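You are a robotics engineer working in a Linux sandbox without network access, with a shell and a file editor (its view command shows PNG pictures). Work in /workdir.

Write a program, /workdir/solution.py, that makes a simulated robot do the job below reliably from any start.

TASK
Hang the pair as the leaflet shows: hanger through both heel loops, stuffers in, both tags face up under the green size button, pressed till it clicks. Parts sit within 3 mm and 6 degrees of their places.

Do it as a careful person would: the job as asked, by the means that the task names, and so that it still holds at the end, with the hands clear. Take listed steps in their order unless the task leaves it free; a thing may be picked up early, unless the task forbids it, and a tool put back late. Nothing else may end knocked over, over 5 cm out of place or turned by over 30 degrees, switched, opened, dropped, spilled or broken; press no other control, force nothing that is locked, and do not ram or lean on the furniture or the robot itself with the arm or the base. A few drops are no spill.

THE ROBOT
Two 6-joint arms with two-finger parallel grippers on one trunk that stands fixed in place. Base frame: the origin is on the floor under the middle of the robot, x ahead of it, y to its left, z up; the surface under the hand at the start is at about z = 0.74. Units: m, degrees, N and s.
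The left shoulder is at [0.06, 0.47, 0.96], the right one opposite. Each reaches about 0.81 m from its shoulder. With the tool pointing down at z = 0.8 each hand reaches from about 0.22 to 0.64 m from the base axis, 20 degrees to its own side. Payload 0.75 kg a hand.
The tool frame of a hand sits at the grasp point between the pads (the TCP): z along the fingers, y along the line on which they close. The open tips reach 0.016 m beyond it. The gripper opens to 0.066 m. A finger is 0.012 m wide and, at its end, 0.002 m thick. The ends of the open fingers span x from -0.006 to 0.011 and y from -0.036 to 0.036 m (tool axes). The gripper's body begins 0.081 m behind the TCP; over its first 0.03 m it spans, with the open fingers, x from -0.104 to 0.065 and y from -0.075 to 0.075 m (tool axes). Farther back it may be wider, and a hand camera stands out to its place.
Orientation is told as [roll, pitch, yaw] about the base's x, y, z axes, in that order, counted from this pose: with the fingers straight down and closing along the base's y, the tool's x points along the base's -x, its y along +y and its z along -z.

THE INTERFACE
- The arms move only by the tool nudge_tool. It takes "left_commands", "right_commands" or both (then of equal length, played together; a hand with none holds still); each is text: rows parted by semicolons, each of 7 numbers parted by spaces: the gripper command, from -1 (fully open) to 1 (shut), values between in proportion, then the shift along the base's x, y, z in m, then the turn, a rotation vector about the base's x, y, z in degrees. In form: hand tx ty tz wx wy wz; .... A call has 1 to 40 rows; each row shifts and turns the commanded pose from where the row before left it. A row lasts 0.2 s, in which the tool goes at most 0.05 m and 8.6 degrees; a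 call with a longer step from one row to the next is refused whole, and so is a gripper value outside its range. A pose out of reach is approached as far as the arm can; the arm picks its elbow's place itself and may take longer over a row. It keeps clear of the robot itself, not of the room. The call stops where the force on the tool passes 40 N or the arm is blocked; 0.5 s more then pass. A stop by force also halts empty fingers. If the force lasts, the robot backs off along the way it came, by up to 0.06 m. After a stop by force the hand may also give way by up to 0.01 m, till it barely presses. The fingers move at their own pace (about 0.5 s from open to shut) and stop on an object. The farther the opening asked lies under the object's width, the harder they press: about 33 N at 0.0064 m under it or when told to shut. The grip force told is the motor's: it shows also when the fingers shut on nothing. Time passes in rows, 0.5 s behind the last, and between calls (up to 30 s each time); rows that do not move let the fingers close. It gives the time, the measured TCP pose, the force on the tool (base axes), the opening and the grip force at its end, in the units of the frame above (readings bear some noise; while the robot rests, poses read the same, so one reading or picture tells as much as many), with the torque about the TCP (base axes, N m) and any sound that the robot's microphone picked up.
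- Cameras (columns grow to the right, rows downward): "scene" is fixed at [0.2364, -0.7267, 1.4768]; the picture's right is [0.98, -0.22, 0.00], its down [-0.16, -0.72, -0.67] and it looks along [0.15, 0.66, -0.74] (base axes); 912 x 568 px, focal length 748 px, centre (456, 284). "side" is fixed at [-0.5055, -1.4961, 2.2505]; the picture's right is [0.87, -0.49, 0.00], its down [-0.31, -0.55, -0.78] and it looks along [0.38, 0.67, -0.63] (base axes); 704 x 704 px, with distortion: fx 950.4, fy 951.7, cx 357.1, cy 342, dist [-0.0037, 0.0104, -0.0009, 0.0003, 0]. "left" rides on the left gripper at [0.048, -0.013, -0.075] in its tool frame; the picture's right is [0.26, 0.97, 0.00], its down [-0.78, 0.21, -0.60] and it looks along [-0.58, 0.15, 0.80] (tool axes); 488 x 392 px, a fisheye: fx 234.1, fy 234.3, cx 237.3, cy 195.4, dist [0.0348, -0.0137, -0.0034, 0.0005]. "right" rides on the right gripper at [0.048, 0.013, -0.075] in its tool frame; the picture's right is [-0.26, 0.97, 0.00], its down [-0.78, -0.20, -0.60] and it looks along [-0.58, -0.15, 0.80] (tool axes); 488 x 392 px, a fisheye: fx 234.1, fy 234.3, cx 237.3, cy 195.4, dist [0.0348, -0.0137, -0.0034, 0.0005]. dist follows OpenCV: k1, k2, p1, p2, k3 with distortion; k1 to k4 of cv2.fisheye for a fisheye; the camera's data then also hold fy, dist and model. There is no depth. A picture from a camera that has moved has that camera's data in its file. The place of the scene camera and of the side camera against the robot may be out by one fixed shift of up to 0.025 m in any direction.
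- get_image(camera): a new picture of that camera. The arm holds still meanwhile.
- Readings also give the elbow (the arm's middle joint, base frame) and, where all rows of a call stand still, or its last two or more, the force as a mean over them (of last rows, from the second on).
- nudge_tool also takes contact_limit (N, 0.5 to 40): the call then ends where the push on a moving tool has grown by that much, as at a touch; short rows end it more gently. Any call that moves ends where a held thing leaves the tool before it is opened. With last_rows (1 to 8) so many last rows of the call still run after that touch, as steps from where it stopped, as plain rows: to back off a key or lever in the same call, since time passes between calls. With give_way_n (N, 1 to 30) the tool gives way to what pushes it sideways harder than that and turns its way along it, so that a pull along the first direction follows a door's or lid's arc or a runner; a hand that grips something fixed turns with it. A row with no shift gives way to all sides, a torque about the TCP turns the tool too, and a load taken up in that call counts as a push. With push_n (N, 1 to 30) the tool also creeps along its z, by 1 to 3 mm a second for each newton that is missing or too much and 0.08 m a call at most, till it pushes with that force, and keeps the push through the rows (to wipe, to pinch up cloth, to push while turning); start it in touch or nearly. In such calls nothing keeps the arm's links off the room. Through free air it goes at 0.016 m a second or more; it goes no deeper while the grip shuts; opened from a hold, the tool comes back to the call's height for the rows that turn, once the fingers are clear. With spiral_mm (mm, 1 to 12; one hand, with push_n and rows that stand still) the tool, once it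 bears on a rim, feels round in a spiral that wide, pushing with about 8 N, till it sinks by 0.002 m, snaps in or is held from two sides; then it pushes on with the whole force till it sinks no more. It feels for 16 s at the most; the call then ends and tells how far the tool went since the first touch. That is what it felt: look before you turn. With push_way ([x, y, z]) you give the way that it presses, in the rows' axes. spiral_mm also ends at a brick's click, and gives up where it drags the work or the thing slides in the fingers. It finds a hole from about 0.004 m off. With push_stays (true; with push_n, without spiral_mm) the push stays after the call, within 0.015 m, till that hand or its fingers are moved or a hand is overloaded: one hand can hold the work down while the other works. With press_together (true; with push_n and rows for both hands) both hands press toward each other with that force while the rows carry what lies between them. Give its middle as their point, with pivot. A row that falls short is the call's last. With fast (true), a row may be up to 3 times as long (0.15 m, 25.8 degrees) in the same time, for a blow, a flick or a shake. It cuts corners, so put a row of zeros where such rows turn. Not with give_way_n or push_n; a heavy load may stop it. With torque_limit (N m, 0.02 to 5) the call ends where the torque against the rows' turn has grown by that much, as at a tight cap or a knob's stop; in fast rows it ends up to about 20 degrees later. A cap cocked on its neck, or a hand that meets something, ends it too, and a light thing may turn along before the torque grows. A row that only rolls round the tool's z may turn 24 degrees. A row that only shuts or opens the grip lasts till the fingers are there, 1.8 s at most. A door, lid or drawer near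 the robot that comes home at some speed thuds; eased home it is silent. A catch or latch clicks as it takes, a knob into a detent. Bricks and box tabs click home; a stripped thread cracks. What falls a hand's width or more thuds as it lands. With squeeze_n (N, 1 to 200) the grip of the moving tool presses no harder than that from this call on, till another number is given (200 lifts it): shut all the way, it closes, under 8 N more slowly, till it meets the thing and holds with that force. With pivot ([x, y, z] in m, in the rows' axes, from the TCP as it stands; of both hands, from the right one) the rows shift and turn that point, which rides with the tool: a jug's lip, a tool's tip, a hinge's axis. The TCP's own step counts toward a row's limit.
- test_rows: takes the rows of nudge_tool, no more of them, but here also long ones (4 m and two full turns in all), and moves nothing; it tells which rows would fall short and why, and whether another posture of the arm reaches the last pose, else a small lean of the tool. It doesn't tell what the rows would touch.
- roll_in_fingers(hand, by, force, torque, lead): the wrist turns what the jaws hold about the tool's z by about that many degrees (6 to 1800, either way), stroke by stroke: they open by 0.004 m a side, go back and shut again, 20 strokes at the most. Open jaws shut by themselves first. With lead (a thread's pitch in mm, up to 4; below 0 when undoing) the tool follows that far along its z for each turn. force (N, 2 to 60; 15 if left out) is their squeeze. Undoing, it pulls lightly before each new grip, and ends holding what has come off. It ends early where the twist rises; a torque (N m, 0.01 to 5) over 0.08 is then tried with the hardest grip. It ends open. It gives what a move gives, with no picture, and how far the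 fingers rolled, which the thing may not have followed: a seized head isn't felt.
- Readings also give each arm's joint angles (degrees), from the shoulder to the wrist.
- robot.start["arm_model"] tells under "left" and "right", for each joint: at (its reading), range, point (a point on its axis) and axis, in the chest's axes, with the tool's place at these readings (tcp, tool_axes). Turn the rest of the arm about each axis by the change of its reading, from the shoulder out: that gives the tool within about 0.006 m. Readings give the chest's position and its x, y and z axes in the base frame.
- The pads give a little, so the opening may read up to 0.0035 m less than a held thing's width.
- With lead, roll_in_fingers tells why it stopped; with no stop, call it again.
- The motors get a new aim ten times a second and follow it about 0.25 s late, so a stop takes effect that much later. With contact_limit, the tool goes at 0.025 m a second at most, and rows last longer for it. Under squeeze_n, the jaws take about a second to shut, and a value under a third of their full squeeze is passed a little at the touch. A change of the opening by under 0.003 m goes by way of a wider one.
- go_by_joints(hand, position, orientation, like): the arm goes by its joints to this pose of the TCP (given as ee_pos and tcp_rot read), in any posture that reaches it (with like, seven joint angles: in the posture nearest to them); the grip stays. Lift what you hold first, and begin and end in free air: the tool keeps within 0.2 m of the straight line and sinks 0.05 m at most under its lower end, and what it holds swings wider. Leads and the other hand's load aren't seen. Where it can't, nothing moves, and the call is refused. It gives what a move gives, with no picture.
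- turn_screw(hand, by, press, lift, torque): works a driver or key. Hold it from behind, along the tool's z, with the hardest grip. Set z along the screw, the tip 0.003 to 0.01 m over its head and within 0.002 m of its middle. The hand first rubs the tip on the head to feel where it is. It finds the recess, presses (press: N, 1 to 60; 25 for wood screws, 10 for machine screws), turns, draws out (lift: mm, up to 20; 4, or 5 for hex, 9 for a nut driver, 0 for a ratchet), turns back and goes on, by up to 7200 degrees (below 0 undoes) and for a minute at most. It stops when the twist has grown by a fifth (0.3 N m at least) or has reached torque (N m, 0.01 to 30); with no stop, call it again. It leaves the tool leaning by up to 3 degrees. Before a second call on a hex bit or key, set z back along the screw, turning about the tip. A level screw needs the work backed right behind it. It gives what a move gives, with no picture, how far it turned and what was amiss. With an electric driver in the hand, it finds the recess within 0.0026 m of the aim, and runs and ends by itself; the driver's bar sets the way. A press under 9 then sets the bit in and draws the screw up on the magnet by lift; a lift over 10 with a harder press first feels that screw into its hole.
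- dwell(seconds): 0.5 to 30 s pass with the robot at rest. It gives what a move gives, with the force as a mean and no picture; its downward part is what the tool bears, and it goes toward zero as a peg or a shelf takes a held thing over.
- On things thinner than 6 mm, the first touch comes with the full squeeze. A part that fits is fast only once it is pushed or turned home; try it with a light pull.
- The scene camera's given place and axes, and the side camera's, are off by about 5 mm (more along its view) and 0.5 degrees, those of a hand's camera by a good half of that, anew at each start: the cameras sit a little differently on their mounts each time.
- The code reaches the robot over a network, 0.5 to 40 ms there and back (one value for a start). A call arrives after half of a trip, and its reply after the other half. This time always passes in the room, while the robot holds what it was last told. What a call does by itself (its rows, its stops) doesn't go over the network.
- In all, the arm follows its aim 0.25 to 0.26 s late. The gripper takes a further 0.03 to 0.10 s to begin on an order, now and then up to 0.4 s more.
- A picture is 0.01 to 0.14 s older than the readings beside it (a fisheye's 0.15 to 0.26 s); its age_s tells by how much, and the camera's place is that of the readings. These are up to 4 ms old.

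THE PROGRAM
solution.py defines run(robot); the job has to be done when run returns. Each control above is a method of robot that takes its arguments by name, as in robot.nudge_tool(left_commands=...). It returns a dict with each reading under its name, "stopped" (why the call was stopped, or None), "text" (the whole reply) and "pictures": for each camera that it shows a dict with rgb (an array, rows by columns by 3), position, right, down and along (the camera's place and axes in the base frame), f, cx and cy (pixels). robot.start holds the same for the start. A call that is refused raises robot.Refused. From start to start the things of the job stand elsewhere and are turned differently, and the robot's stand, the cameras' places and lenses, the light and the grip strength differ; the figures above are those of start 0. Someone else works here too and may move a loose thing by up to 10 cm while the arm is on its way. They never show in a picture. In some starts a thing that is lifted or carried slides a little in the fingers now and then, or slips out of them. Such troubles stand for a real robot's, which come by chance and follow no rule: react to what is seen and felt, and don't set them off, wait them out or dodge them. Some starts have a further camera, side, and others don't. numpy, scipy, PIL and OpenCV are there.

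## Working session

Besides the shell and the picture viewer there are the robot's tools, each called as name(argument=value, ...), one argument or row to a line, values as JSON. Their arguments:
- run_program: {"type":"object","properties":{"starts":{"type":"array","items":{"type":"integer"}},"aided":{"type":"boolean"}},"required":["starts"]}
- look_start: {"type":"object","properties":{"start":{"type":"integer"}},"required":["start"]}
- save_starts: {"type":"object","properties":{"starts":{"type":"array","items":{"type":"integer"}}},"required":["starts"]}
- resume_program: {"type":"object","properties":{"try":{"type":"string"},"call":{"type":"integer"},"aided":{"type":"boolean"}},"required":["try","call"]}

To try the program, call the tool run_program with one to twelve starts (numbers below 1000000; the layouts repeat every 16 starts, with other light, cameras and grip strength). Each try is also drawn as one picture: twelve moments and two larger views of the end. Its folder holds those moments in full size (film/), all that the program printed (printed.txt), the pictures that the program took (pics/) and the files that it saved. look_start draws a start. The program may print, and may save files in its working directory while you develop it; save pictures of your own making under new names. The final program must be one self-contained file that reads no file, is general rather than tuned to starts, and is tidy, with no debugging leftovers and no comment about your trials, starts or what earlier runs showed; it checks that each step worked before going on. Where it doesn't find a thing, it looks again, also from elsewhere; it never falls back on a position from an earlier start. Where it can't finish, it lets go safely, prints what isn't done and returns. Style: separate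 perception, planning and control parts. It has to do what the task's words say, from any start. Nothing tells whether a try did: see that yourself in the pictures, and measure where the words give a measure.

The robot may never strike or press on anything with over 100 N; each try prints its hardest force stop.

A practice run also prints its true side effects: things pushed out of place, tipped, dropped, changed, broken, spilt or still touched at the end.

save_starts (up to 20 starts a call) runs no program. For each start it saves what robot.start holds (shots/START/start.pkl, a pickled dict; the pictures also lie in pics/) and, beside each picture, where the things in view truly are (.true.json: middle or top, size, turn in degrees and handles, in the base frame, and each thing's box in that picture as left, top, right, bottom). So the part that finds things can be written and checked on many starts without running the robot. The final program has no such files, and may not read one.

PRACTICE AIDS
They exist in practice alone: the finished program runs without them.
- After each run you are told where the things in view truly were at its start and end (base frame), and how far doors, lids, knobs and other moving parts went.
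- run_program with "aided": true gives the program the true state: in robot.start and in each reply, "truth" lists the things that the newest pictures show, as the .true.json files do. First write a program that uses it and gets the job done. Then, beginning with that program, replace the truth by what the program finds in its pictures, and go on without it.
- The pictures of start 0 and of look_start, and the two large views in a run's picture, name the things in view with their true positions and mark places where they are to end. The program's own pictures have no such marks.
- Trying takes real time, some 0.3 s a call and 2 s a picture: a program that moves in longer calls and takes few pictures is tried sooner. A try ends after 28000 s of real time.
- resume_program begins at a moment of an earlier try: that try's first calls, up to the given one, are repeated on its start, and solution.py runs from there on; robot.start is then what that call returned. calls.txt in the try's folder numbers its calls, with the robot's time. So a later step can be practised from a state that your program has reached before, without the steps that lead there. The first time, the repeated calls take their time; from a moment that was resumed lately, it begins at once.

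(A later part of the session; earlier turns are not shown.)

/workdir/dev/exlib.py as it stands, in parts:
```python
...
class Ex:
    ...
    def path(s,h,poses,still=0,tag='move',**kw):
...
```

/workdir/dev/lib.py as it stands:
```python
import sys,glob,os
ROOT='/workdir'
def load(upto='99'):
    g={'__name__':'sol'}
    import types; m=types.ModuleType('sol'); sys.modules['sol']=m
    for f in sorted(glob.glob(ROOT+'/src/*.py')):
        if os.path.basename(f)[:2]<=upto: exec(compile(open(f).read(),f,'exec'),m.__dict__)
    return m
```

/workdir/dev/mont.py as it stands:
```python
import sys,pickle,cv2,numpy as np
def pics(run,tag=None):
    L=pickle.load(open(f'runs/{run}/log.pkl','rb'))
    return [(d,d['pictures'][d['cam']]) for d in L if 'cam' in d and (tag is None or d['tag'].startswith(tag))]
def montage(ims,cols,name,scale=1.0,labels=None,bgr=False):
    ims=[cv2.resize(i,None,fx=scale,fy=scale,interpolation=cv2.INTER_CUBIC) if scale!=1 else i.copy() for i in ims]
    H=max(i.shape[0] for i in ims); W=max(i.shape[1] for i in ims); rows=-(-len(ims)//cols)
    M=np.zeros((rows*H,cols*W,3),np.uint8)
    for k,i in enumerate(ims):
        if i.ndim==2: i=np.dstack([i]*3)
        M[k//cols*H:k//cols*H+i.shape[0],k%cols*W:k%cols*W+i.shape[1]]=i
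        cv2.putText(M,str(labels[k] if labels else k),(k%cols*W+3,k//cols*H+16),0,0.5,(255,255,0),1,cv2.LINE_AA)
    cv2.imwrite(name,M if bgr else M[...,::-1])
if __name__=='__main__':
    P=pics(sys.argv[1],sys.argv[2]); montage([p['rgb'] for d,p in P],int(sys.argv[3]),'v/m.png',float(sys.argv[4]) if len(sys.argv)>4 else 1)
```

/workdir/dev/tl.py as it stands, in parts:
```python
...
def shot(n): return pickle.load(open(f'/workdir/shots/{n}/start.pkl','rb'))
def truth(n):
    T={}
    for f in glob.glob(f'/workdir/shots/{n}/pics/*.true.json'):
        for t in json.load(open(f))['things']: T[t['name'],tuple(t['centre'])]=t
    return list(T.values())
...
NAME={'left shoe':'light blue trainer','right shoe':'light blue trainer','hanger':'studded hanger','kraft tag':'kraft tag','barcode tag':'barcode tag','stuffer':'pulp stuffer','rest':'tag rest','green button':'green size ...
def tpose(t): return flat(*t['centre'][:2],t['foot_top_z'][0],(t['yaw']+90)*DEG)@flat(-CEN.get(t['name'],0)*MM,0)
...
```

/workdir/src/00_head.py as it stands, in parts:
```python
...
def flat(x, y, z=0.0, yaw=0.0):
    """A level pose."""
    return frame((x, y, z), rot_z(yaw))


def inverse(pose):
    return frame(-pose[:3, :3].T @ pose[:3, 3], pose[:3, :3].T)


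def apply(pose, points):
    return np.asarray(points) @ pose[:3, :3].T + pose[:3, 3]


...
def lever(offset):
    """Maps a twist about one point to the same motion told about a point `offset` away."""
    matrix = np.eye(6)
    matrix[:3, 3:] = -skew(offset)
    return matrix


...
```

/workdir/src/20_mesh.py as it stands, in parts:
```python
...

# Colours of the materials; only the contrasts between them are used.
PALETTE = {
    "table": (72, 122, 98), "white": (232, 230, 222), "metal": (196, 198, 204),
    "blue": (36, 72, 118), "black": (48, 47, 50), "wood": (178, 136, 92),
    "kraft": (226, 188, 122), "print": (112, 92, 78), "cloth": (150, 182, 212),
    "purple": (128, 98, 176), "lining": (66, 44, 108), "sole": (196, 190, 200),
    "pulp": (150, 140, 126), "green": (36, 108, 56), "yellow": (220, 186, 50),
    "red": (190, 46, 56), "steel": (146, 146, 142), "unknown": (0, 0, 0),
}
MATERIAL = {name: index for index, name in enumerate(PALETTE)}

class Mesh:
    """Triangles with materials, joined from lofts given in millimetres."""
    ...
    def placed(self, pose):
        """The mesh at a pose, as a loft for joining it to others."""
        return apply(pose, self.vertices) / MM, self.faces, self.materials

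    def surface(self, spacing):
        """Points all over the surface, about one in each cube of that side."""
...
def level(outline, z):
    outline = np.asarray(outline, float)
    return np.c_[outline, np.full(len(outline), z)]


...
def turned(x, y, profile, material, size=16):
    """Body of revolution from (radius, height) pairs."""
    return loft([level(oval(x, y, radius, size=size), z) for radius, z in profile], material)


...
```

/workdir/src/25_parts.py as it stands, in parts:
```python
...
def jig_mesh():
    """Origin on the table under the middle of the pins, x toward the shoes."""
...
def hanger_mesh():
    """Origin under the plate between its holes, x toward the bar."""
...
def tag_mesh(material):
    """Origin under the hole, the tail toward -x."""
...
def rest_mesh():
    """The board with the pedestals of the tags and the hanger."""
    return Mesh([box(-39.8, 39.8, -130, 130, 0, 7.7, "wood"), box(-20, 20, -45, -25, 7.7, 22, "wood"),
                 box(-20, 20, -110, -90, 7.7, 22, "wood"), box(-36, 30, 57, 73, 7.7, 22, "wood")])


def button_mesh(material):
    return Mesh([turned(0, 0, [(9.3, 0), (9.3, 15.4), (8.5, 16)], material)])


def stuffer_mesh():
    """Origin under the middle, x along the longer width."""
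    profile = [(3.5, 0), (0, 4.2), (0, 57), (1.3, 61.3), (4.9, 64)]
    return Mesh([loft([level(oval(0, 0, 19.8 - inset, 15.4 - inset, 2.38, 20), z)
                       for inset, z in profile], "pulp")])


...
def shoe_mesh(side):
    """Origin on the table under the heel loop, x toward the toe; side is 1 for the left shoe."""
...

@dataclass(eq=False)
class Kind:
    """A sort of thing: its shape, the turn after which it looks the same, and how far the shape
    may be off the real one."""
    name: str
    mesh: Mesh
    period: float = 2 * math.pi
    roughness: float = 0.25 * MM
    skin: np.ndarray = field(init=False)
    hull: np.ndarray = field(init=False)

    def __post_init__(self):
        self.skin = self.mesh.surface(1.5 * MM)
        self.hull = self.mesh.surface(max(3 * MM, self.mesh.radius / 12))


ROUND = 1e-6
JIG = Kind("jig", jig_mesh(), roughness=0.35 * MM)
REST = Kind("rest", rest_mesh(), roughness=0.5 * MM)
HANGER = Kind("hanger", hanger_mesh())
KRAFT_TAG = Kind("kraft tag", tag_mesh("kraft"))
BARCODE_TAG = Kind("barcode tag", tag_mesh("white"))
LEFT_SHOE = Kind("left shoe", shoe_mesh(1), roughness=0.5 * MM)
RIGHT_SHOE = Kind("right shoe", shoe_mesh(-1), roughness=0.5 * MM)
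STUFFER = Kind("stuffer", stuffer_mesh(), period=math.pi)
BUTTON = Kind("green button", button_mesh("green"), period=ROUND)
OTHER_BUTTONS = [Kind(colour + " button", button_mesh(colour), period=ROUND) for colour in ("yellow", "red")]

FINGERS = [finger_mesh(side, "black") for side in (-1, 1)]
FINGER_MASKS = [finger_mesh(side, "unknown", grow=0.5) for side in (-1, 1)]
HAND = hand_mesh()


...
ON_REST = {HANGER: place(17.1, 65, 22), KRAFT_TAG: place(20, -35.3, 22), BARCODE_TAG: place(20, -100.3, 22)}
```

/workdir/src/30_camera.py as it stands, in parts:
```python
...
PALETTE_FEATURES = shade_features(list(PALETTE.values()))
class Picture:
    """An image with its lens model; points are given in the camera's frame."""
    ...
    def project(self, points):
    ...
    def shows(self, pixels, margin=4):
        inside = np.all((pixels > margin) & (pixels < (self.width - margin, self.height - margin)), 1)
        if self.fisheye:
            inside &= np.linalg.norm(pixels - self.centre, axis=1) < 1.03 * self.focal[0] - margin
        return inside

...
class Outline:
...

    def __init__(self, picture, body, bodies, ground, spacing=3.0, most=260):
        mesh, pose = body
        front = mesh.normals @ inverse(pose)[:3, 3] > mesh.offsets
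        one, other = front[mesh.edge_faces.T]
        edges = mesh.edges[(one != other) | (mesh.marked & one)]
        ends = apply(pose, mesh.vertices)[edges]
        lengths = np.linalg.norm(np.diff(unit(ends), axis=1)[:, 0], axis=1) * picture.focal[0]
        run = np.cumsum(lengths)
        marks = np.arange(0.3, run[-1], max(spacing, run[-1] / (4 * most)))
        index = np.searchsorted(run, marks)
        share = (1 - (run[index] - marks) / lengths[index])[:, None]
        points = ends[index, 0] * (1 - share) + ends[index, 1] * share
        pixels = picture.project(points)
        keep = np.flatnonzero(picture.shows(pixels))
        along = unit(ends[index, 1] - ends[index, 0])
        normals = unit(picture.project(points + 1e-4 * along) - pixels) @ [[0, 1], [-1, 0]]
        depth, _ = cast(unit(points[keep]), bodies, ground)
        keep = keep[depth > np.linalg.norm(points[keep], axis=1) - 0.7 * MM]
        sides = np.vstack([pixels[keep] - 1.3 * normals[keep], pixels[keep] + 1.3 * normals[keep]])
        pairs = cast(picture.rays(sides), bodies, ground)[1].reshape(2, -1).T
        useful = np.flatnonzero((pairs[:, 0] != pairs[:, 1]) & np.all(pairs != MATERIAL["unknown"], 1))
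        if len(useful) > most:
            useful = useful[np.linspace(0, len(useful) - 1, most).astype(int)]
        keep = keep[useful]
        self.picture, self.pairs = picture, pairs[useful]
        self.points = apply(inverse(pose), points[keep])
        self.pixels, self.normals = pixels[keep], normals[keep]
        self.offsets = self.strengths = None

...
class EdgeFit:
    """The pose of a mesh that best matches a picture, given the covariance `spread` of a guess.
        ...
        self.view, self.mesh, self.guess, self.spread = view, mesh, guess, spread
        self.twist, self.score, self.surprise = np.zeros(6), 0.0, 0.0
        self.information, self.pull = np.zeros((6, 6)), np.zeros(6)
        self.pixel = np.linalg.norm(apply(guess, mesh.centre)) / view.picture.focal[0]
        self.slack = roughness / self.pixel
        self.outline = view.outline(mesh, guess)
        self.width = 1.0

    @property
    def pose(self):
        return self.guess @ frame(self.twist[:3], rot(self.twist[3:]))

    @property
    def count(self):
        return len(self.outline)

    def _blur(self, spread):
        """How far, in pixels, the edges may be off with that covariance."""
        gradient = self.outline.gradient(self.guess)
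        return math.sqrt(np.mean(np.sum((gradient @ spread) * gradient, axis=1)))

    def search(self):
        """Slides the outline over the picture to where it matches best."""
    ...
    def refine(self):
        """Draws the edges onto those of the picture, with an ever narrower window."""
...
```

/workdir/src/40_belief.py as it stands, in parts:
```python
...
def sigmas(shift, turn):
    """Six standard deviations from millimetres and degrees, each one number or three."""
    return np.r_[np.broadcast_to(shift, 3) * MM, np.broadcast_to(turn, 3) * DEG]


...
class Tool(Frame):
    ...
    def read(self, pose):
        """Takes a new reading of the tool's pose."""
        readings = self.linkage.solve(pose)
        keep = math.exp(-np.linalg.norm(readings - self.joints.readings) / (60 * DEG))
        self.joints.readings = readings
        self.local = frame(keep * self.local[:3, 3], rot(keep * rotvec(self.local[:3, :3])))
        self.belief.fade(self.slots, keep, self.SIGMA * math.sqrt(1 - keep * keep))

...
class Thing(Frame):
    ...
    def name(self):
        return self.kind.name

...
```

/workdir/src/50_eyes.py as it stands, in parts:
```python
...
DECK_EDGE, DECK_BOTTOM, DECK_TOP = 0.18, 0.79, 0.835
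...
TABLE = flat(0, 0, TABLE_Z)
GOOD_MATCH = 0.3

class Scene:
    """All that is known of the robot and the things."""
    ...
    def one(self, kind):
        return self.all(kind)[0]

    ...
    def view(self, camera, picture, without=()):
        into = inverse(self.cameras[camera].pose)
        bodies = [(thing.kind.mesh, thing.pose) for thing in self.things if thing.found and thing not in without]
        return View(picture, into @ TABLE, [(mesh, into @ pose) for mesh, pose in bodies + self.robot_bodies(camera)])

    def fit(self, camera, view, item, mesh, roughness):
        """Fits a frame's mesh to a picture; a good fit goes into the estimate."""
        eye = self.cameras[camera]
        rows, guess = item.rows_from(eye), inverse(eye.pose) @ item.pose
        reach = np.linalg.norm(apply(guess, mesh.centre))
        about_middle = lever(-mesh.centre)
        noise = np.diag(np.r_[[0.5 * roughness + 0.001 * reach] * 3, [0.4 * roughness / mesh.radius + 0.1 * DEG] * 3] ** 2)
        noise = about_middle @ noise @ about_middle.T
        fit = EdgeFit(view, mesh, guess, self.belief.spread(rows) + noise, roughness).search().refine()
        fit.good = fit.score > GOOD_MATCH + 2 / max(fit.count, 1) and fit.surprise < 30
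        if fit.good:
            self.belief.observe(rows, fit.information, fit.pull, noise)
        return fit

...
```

```bash
cd /workdir && python3 - <<'EOF'
s=open('src/20_mesh.py').read()
a=s.index('PALETTE = {'); b=s.index('MATERIAL = ')
s=s[:a]+'''PALETTE = {
    "table": (74, 107, 92), "white": (221, 215, 207), "metal": (169, 166, 172),
    "blue": (35, 60, 90), "black": (47, 46, 47), "wood": (144, 110, 77),
    "kraft": (207, 168, 114), "print": (105, 83, 70), "cloth": (155, 177, 199),
    "purple": (136, 120, 176), "lining": (52, 45, 81), "sole": (147, 144, 151),
    "pulp": (135, 127, 114), "green": (32, 87, 44), "lit green": (79, 154, 94),
    "yellow": (198, 170, 52), "red": (181, 59, 59), "steel": (144, 140, 144), "unknown": (0, 0, 0),
}
'''+s[b:]
s=s.replace('# Colours of the materials; only the contrasts between them are used.','# Colours of the materials; they are used relative to each other, so a colour cast does no harm.')
open('src/20_mesh.py','w').write(s)
s=open('src/25_parts.py').read()
s=s.replace('''def button_mesh(material):
    return Mesh([turned(0, 0, [(9.3, 0), (9.3, 15.4), (8.5, 16)], material)])''','''def button_mesh(side, top):
    return Mesh([turned(0, 0, [(9.3, 0), (9.3, 15.4), (8.5, 16)], [side, side, top, top])])''')
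a=s.index('@dataclass(eq=False)\nclass Kind'); b=s.index('FINGERS = ')
s=s[:a]+'''@dataclass(eq=False)
class Kind:
    """A sort of thing: its shape, the materials to look for, the turn after which it looks the
    same, and how far the shape may be off the real one."""
    name: str
    mesh: Mesh
    colours: tuple
    period: float = 2 * math.pi
    roughness: float = 0.25 * MM
    skin: np.ndarray = field(init=False)
    hull: np.ndarray = field(init=False)

    def __post_init__(self):
        self.skin = self.mesh.surface(1.5 * MM)
        self.hull = self.mesh.surface(max(4 * MM, self.mesh.radius / 12))


ROUND = 1e-6
JIG = Kind("jig", jig_mesh(), ("blue", "white", "metal"), roughness=0.35 * MM)
REST = Kind("rest", rest_mesh(), ("wood", "kraft"), roughness=0.5 * MM)
HANGER = Kind("hanger", hanger_mesh(), ("black",))
KRAFT_TAG = Kind("kraft tag", tag_mesh("kraft"), ("kraft",))
BARCODE_TAG = Kind("barcode tag", tag_mesh("white"), ("white",))
LEFT_SHOE = Kind("left shoe", shoe_mesh(1), ("cloth", "purple", "lining"), roughness=0.5 * MM)
RIGHT_SHOE = Kind("right shoe", shoe_mesh(-1), ("cloth", "purple", "lining"), roughness=0.5 * MM)
STUFFER = Kind("stuffer", stuffer_mesh(), ("pulp",), period=math.pi)
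BUTTON = Kind("green button", button_mesh("green", "lit green"), ("green", "lit green"), period=ROUND)
OTHER_BUTTONS = [Kind(colour + " button", button_mesh(colour, colour), (colour,), period=ROUND)
                 for colour in ("yellow", "red")]
SHOES = (LEFT_SHOE, RIGHT_SHOE)

'''+s[b:]
open('src/25_parts.py','w').write(s)
s=open('src/30_camera.py').read()
s=s.replace('spacing=3.0, most=260','spacing=2.0, most=260')
open('src/30_camera.py','w').write(s)
EOF
cat > src/45_detect.py <<'EOF'
# ======================================================================================
# Perception: finding things by their colours
# ======================================================================================

class Grid:
    """Square cells over the part of the table that the arms reach."""

    LOW, HIGH = np.array([0.1, -0.8]), np.array([0.9, 0.8])

    def __init__(self, cell):
        self.cell = cell
        self.shape = tuple(np.round((self.HIGH - self.LOW) / cell).astype(int))

    def centres(self, z):
        return level(self.LOW + (np.argwhere(np.ones(self.shape)) + 0.5) * self.cell, z)

    def index(self, points):
        cells = np.clip(((points[..., :2] - self.LOW) / self.cell).astype(int), 0, np.array(self.shape) - 1)
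        return cells[..., 0], cells[..., 1]


SEARCH_GRID = Grid(4 * MM)


def label_materials(picture):
    """The likeliest material of each pixel, with the colours taken relative to the table's."""
    sample = picture.features[::5, ::5].reshape(-1, 3)
    table = PALETTE_FEATURES[MATERIAL["table"]]
    for width in (0.12, 0.12, 0.08, 0.08, 0.05, 0.05):
        weights = np.exp(-0.5 * np.sum(((sample - table) * (0.6, 1, 0.6) / width) ** 2, axis=1)) + 1e-9
        table = weights @ sample / weights.sum()
    shade = np.float32([0.55, 1, 1])
    features = (picture.features - table + PALETTE_FEATURES[MATERIAL["table"]]).reshape(-1, 3) * shade
    palette = PALETTE_FEATURES[:MATERIAL["unknown"]] * shade
    closeness = features @ palette.T - 0.5 * np.sum(palette ** 2, axis=1)
    return np.uint8(np.argmax(closeness, axis=1).reshape(picture.height, picture.width))


def silhouettes(view):
    """The pixels that the bodies of a view cover."""
    mask = np.zeros((view.picture.height, view.picture.width), np.uint8)
    for mesh, pose in view.bodies:
        points = apply(pose, mesh.vertices)
        if mesh.radius < 0.2 and points[:, 2].min() > 0:
            for corners in np.int32(view.picture.project(points))[mesh.faces]:
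                cv2.fillConvexPoly(mask, corners, 1)
    return cv2.dilate(mask, np.ones((3, 3)))


def seen_from_above(picture, camera, labels, z):
    """The labels of a picture laid on the level plane at that height."""
    points = apply(inverse(camera), SEARCH_GRID.centres(z))
    pixels = picture.project(points)
    shown = picture.shows(pixels) & (points[:, 2] > 0.03)
    laid = np.full(len(points), MATERIAL["unknown"], np.uint8)
    laid[shown] = labels[tuple(np.int32(pixels[shown, ::-1] + 0.5).T)]
    return laid.reshape(SEARCH_GRID.shape)


def colour_spots(picture, camera, labels, kind, most):
    """Places on the table where a patch of the kind's colours and size stands out."""
    size = np.ptp(kind.mesh.vertices, axis=0)
    z = TABLE_Z + 0.6 * size[2]
    laid = seen_from_above(picture, camera, labels, z)
    mask = np.float32(np.isin(laid, [MATERIAL[colour] for colour in kind.colours]))
    blur = 0.4 * math.sqrt(size[0] * size[1]) / SEARCH_GRID.cell
    response = cv2.GaussianBlur(mask, (0, 0), blur) - cv2.GaussianBlur(mask, (0, 0), 2.5 * blur)
    peaks = (response == cv2.dilate(response, np.ones((int(3 * blur) | 1,) * 2))) & (response > 0.08)
    spots = SEARCH_GRID.centres(TABLE_Z)[peaks.ravel()]
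    spots = spots[np.argsort(-response[peaks])]
    return spots[(spots[:, 0] > DECK_EDGE - 0.02) & (spots[:, 0] < 0.8)][:most]


def fit_at_spot(view, camera, kind, mesh, spot):
    """The best fit of a mesh standing on the table near a spot, turned any way; None if hidden."""
    turns = math.ceil(kind.period * mesh.radius / max(0.025, 0.2 * mesh.radius))
    sigma = sigmas((5 + 0.15 * mesh.radius / MM,) * 2 + (1,), (0.5, 0.5, 0.5 * kind.period / turns / DEG))
    about_middle = lever(-mesh.centre)
    spread = about_middle @ np.diag(sigma ** 2) @ about_middle.T + 1e-12 * np.eye(6)
    fits = []
    for yaw in np.arange(turns) * kind.period / turns:
        guess = inverse(camera) @ flat(*spot, yaw) @ flat(*-mesh.centre[:2])
        fits.append(EdgeFit(view, mesh, guess, spread, kind.roughness).search())
    fits.sort(key=lambda fit: -fit.score)
    return max((fit.refine() for fit in fits[:4]), key=lambda fit: fit.merit)


EOF
python3 - <<'EOF'
s=open('/workdir/src/30_camera.py').read()
s=s.replace('''    def _blur(self, spread):''','''    @property
    def merit(self):
        """The score, less what few points may score by chance."""
        return self.score - 0.6 / math.sqrt(self.count + 1)

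    def _blur(self, spread):''')
open('/workdir/src/30_camera.py','w').write(s)
s=open('/workdir/src/50_eyes.py').read()
s=s.replace("fit.good = fit.score > GOOD_MATCH + 2 / max(fit.count, 1) and fit.surprise < 30","fit.good = fit.merit > GOOD_MATCH and fit.surprise < 30")
s=s.replace("GOOD_MATCH = 0.3","GOOD_MATCH = 0.27")
open('/workdir/src/50_eyes.py','w').write(s)
EOF
cat > dev/t4.py <<'EOF'
from tl import *
JG=[(.29,-.05),(.35,-.05),(.49,-.095),(.34,-.16),(.32,-.16),(.44,0),(.305,-.095),(.32,.065),(.29,-.06),(.385,-.04),(.40,-.035),(.36,-.11),(.395,-.207),(.40,-.11),(.39,-.172),(.415,-.05)]
LOADED=Mesh([REST.mesh.placed(np.eye(4))]+[k.mesh.placed(p) for k,p in ON_REST.items()])
ims=[]
for n in map(int,sys.argv[1:]):
    d=shot(n); sc=Scene(d); T=truth(n)
    for cam in ('scene','side','left','right'):
        p=Picture(d['pictures'][cam]); C=sc.cameras[cam].pose; v=sc.view(cam,p); lab=label_materials(p); lab[silhouettes(v)>0]=MATERIAL['unknown']; t0=time.process_time()
        ims.append(cv2.resize(np.uint8(list(PALETTE.values()))[lab],(456,330),interpolation=cv2.INTER_NEAREST))
        out=''
        for kind in (JIG,REST,LEFT_SHOE,STUFFER,BUTTON):
            mesh=LOADED if kind is REST else kind.mesh; out+=' |'+kind.name[:3]
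            for spot in colour_spots(p,C,lab,kind,4 if kind is not REST else 2):
                f=fit_at_spot(v,C,kind,mesh,spot); P=C@f.pose
                cand=[flat(JG[n][0]+.042,JG[n][1],.74)] if kind is JIG else [tpose(t) for t in T if t['name']==NAME[kind.name]]
                ok=any(np.linalg.norm(c[:2,3]-P[:2,3])<.04 for c in cand)
                if f.merit>0.1 or ok: out+=' %s%.2f'%('+' if ok else '-',max(f.merit,0))
        print(n,cam[:2],out,'%.1fs'%(time.process_time()-t0),flush=True)
montage(ims[:16],4,'v/m%d.png'%(int(sys.argv[1])>7))
EOF
(python3 dev/t4.py 0 1 2 3 4 5 6 7 > /tmp/a.txt 2>&1 & python3 dev/t4.py 8 9 10 11 12 13 14 15 > /tmp/b.txt 2>&1; wait); cat /tmp/a.txt /tmp/b.txt
```

```text
0 sc  |jig +0.75 -0.18 -0.10 |res +0.56 |lef +0.51 +0.58 |stu +0.49 +0.62 |gre +0.33 4.1s
0 si  |jig -0.17 -0.14 |res |lef |stu -0.22 |gre 1.2s
0 le  |jig +0.36 -0.14 |res +0.47 |lef +0.47 |stu -0.41 |gre +0.23 2.7s
0 ri  |jig +0.59 -0.12 -0.11 -0.19 |res +0.56 |lef +0.52 |stu +0.55 +0.58 -0.27 |gre 2.8s
1 sc  |jig -0.13 +0.54 -0.17 -0.19 |res +0.50 |lef +0.48 +0.53 |stu +0.47 -0.13 |gre +0.40 3.9s
1 si  |jig -0.18 +0.72 -0.15 |res +0.49 |lef +0.62 +0.58 |stu +0.70 -0.16 +0.44 |gre +0.29 3.3s
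1 le  |jig +0.50 -0.12 -0.17 |res +0.55 |lef +0.50 |stu -0.16 |gre +0.44 2.7s
1 ri  |jig -0.15 +0.56 |res |lef +0.59 +0.51 |stu +0.69 -0.10 -0.17 |gre 2.2s
2 sc  |jig -0.15 +0.72 |res +0.54 |lef +0.41 +0.43 |stu +0.51 +0.33 |gre +0.45 3.9s
2 si  |jig +0.72 -0.14 |res +0.55 |lef +0.49 +0.51 |stu +0.50 +0.32 |gre +0.33 3.4s
2 le  |jig +0.50 -0.21 |res +0.57 |lef |stu +0.56 -0.10 -0.13 |gre +0.00 +0.00 2.3s
2 ri  |jig -0.12 +0.54 |res +0.48 |lef +0.43 -0.32 |stu +0.37 |gre 2.9s
3 sc  |jig +0.69 -0.18 -0.12 |res +0.54 |lef +0.48 +0.52 |stu +0.66 +0.45 -0.23 |gre 4.7s
3 si  |jig -0.12 -0.11 +0.55 |res +0.49 |lef +0.52 +0.49 |stu +0.71 -0.15 -0.13 |gre +0.41 3.8s
3 le  |jig +0.41 -0.20 -0.19 |res +0.51 |lef +0.39 |stu -0.20 |gre +0.13 3.0s
3 ri  |jig +0.61 -0.12 |res +0.57 |lef +0.47 +0.50 |stu +0.45 +0.39 |gre +0.21 3.1s
4 sc  |jig -0.11 -0.16 +0.57 |res +0.46 |lef +0.44 +0.44 |stu +0.50 -0.46 -0.43 -0.42 |gre +0.45 3.7s
4 si  |jig -0.15 +0.69 |res +0.48 |lef +0.56 +0.58 |stu +0.52 -0.37 +0.30 |gre +0.44 3.6s
4 le  |jig -0.22 +0.33 |res +0.60 |lef |stu -0.12 -0.26 |gre 2.3s
4 ri  |jig +0.66 -0.12 -0.11 -0.15 |res +0.52 |lef +0.49 +0.52 |stu +0.66 -0.13 |gre +0.17 3.3s
5 sc  |jig +0.69 -0.20 |res +0.64 |lef +0.43 +0.43 |stu +0.40 +0.50 -0.15 |gre +0.49 3.6s
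5 si  |jig +0.71 -0.21 |res +0.56 |lef +0.53 +0.53 |stu +0.55 +0.46 |gre +0.42 2.7s
5 le  |jig +0.60 -0.19 |res +0.59 |lef |stu |gre -0.15 1.9s
5 ri  |jig +0.70 -0.18 |res +0.53 |lef +0.37 +0.55 |stu +0.48 +0.41 -0.19 -0.12 |gre +0.26 2.2s
6 sc  |jig +0.62 -0.18 -0.12 |res +0.47 |lef +0.57 +0.45 |stu +0.48 +0.40 |gre +0.33 3.2s
6 si  |jig -0.13 -0.18 +0.64 -0.18 |res +0.51 |lef +0.53 +0.56 |stu +0.43 +0.69 |gre +0.43 4.2s
6 le  |jig +0.45 -0.14 -0.14 |res +0.56 |lef +0.46 |stu -0.13 +0.38 |gre +0.33 2.4s
6 ri  |jig +0.41 |res +0.59 |lef +0.58 +0.48 |stu +0.50 |gre +0.27 3.4s
7 sc  |jig +0.64 |res +0.50 |lef +0.55 +0.59 |stu +0.37 +0.49 -0.17 |gre +0.42 3.9s
7 si  |jig -0.20 -0.11 -0.29 -0.13 |res +0.56 |lef +0.51 +0.55 |stu +0.59 -0.10 |gre +0.44 3.7s
7 le  |jig -0.29 |res +0.55 |lef +0.40 |stu -0.16 -0.10 -0.14 |gre 1.8s
7 ri  |jig +0.56 -0.11 |res |lef +0.50 |stu +0.53 -0.22 |gre +0.38 2.1s
8 sc  |jig -0.12 -0.10 |res +0.52 |lef +0.53 |stu -0.24 -0.15 -0.15 |gre 4.4s
8 si  |jig -0.13 -0.15 +0.60 |res |lef |stu -0.18 |gre 1.3s
8 le  |jig -0.11 +0.58 -0.17 |res +0.59 |lef |stu +0.52 -0.11 -0.11 |gre +0.24 2.4s
8 ri  |jig +0.56 -0.13 -0.15 -0.15 |res +0.51 |lef +0.45 -0.40 |stu +0.58 -0.18 |gre +0.35 3.3s
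9 sc  |jig +0.51 |res +0.46 |lef +0.43 +0.49 |stu +0.42 -0.11 |gre +0.33 2.5s
9 si  |jig +0.66 -0.18 |res +0.43 |lef +0.52 +0.47 |stu +0.59 -0.17 -0.12 |gre +0.52 4.4s
9 le  |jig -0.20 +0.45 |res +0.58 |lef |stu +0.37 -0.14 -0.11 -0.15 |gre +0.11 2.0s
9 ri  |jig -0.58 -0.13 |res -0.25 |lef +0.52 -0.38 |stu -0.23 -0.17 +0.23 -0.26 |gre +0.32 2.5s
10 sc  |jig -0.11 +0.47 |res +0.47 |lef +0.50 +0.42 |stu +0.46 |gre +0.40 3.8s
10 si  |jig -0.19 -0.15 +0.74 -0.17 |res +0.59 |lef +0.69 |stu +0.00 +0.73 |gre +0.50 3.4s
10 le  |jig +0.66 -0.24 |res +0.53 -0.17 |lef +0.47 |stu -0.22 -0.15 -0.10 |gre +0.28 2.8s
10 ri  |jig +0.66 -0.15 -0.18 |res +0.50 |lef +0.45 |stu +0.56 -0.16 -0.18 +0.46 |gre +0.24 2.9s
11 sc  |jig +0.52 -0.17 -0.11 |res +0.53 |lef -0.39 -0.46 |stu +0.35 -0.17 |gre -0.52 4.5s
11 si  |jig +0.64 -0.16 |res +0.55 |lef +0.54 +0.54 |stu +0.55 +0.11 |gre +0.52 4.0s
11 le  |jig +0.60 -0.18 |res +0.44 |lef +0.50 |stu +0.61 -0.24 -0.29 -0.24 |gre +0.30 2.5s
11 ri  |jig +0.53 -0.11 -0.16 |res +0.43 |lef +0.38 |stu +0.58 |gre +0.20 2.8s
12 sc  |jig +0.57 -0.19 -0.29 |res +0.51 |lef +0.43 +0.50 |stu +0.41 +0.60 |gre +0.59 4.2s
12 si  |jig -0.18 +0.64 -0.11 |res +0.44 |lef +0.51 +0.54 |stu +0.30 +0.70 |gre 4.2s
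12 le  |jig +0.53 |res +0.38 |lef |stu -0.11 -0.18 |gre +0.34 1.6s
12 ri  |jig +0.50 -0.12 -0.12 -0.25 |res +0.49 |lef +0.45 +0.49 |stu -0.67 +0.24 -0.13 -0.16 |gre +0.37 3.2s
13 sc  |jig -0.23 +0.76 -0.20 |res +0.59 |lef +0.42 -0.62 |stu +0.54 +0.43 -0.15 |gre 3.5s
13 si  |jig -0.12 +0.65 -0.13 |res +0.48 |lef +0.50 +0.45 |stu +0.60 +0.50 |gre +0.37 3.8s
13 le  |jig +0.63 |res +0.63 |lef +0.45 |stu -0.13 |gre +0.35 1.8s
13 ri  |jig +0.64 -0.14 |res |lef +0.44 |stu +0.41 +0.51 |gre 1.6s
14 sc  |jig -0.23 +0.67 -0.16 |res +0.50 |lef +0.50 +0.54 |stu +0.65 +0.62 +0.64 |gre +0.40 4.0s
14 si  |jig +0.61 |res +0.55 |lef +0.49 +0.51 |stu +0.60 +0.68 -0.11 |gre +0.43 3.0s
14 le  |jig +0.62 -0.10 -0.16 |res +0.58 -0.14 |lef |stu -0.13 |gre +0.21 2.6s
14 ri  |jig +0.53 -0.12 -0.14 |res -0.29 |lef +0.44 |stu +0.39 -0.21 |gre +0.17 2.4s
15 sc  |jig -0.13 +0.61 -0.18 |res +0.48 |lef +0.46 +0.50 |stu +0.48 +0.37 |gre +0.46 3.9s
15 si  |jig -0.14 +0.52 -0.16 |res +0.48 |lef +0.58 +0.58 |stu -0.13 +0.50 |gre +0.32 3.6s
15 le  |jig |res +0.48 |lef |stu -0.35 -0.10 -0.13 |gre 1.5s
15 ri  |jig -0.59 -0.22 |res +0.44 |lef +0.51 +0.61 |stu +0.56 +0.57 |gre 2.6s
```

View /workdir/v/m0.png

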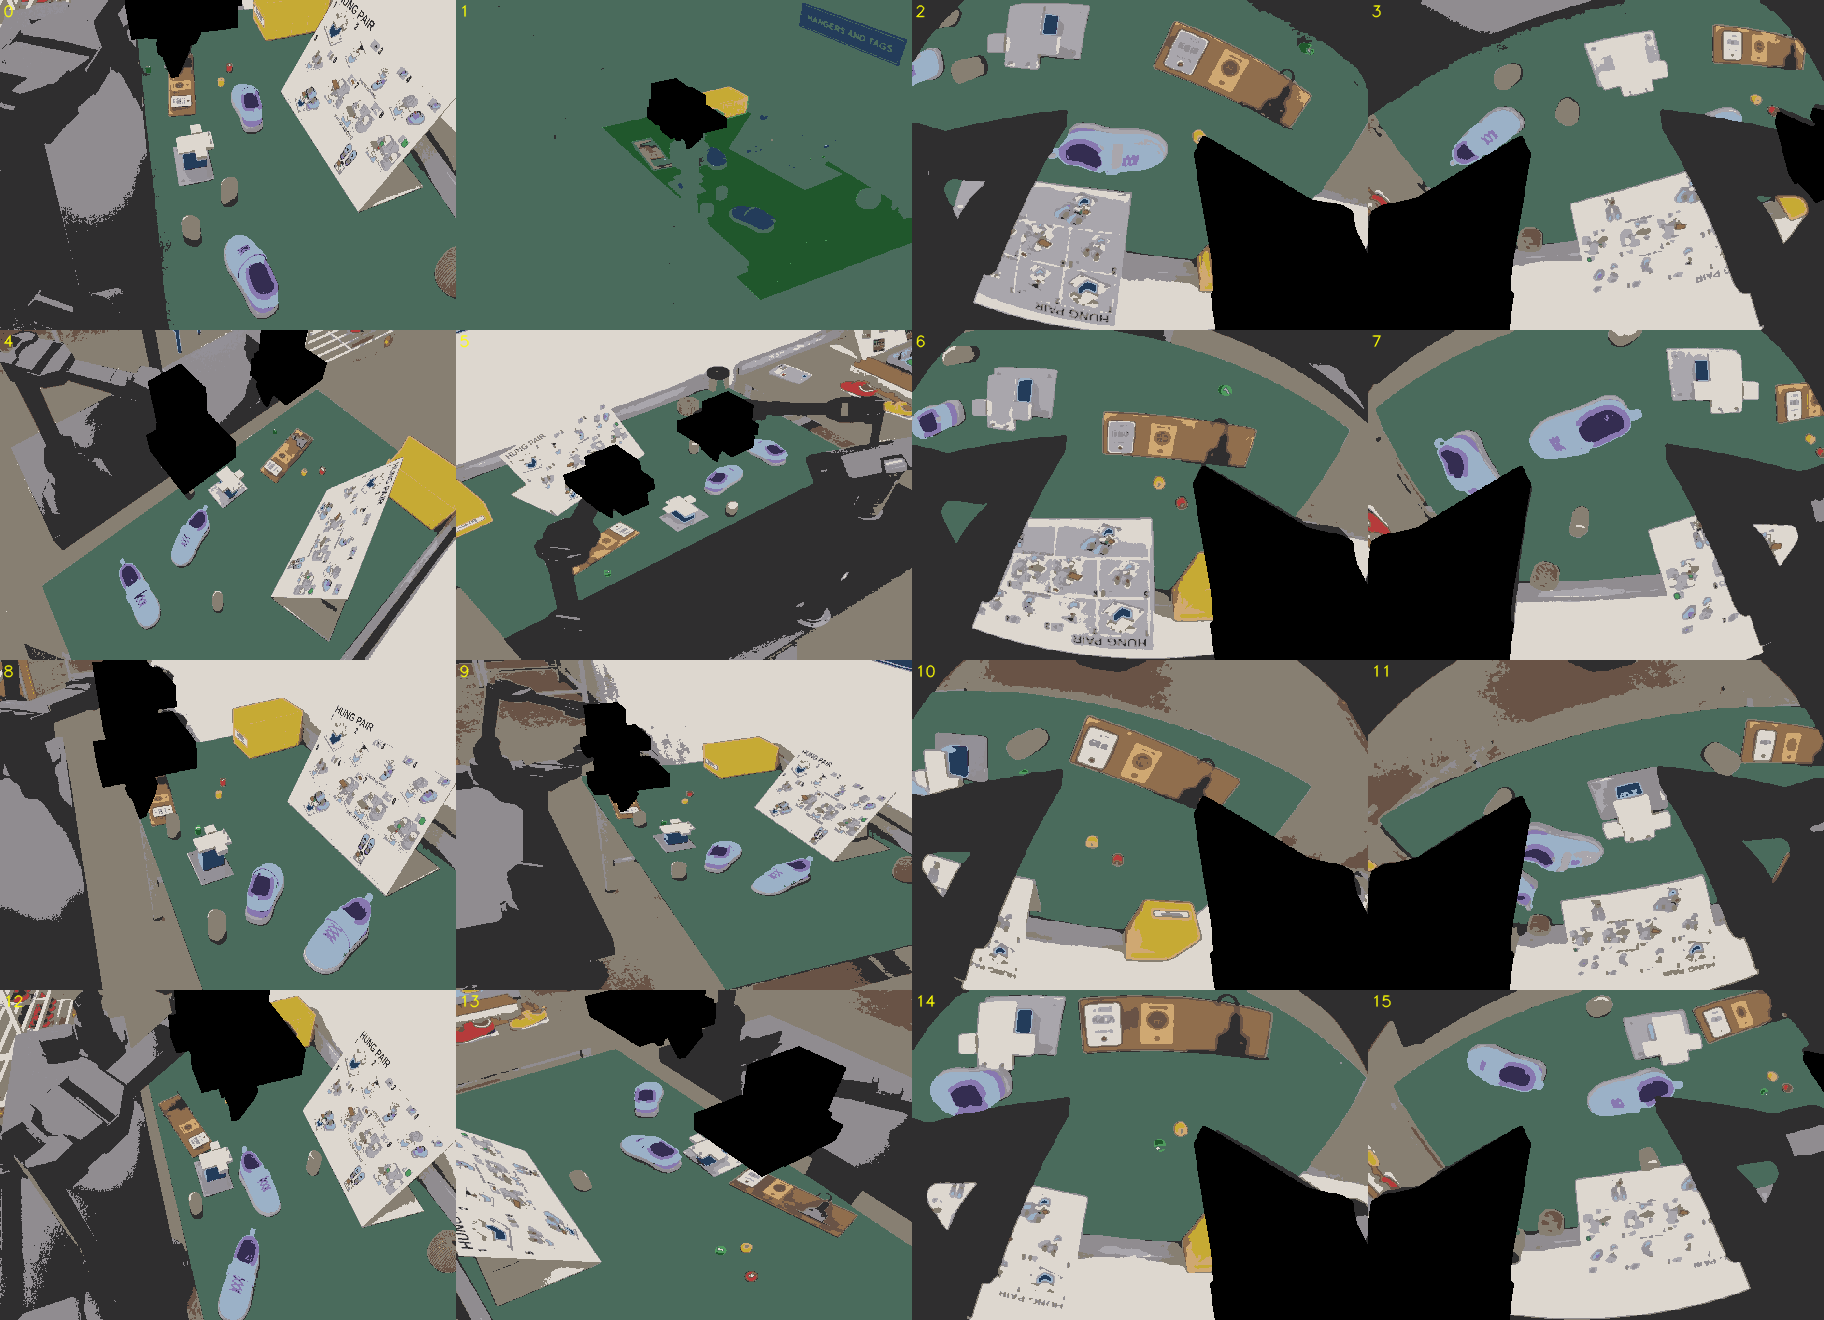

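```bash
cd /workdir && python3 - <<'EOF'
import sys; sys.path.insert(0,'dev')
from tl import *
montage([cv2.resize(shot(n)['pictures'][c]['rgb'],(600,480)) for n,c in ((0,'side'),(8,'side'),(8,'scene'),(4,'scene'),(11,'scene'),(12,'right'))],3,'v/m.png')
EOF
```

```text
(no output)
```

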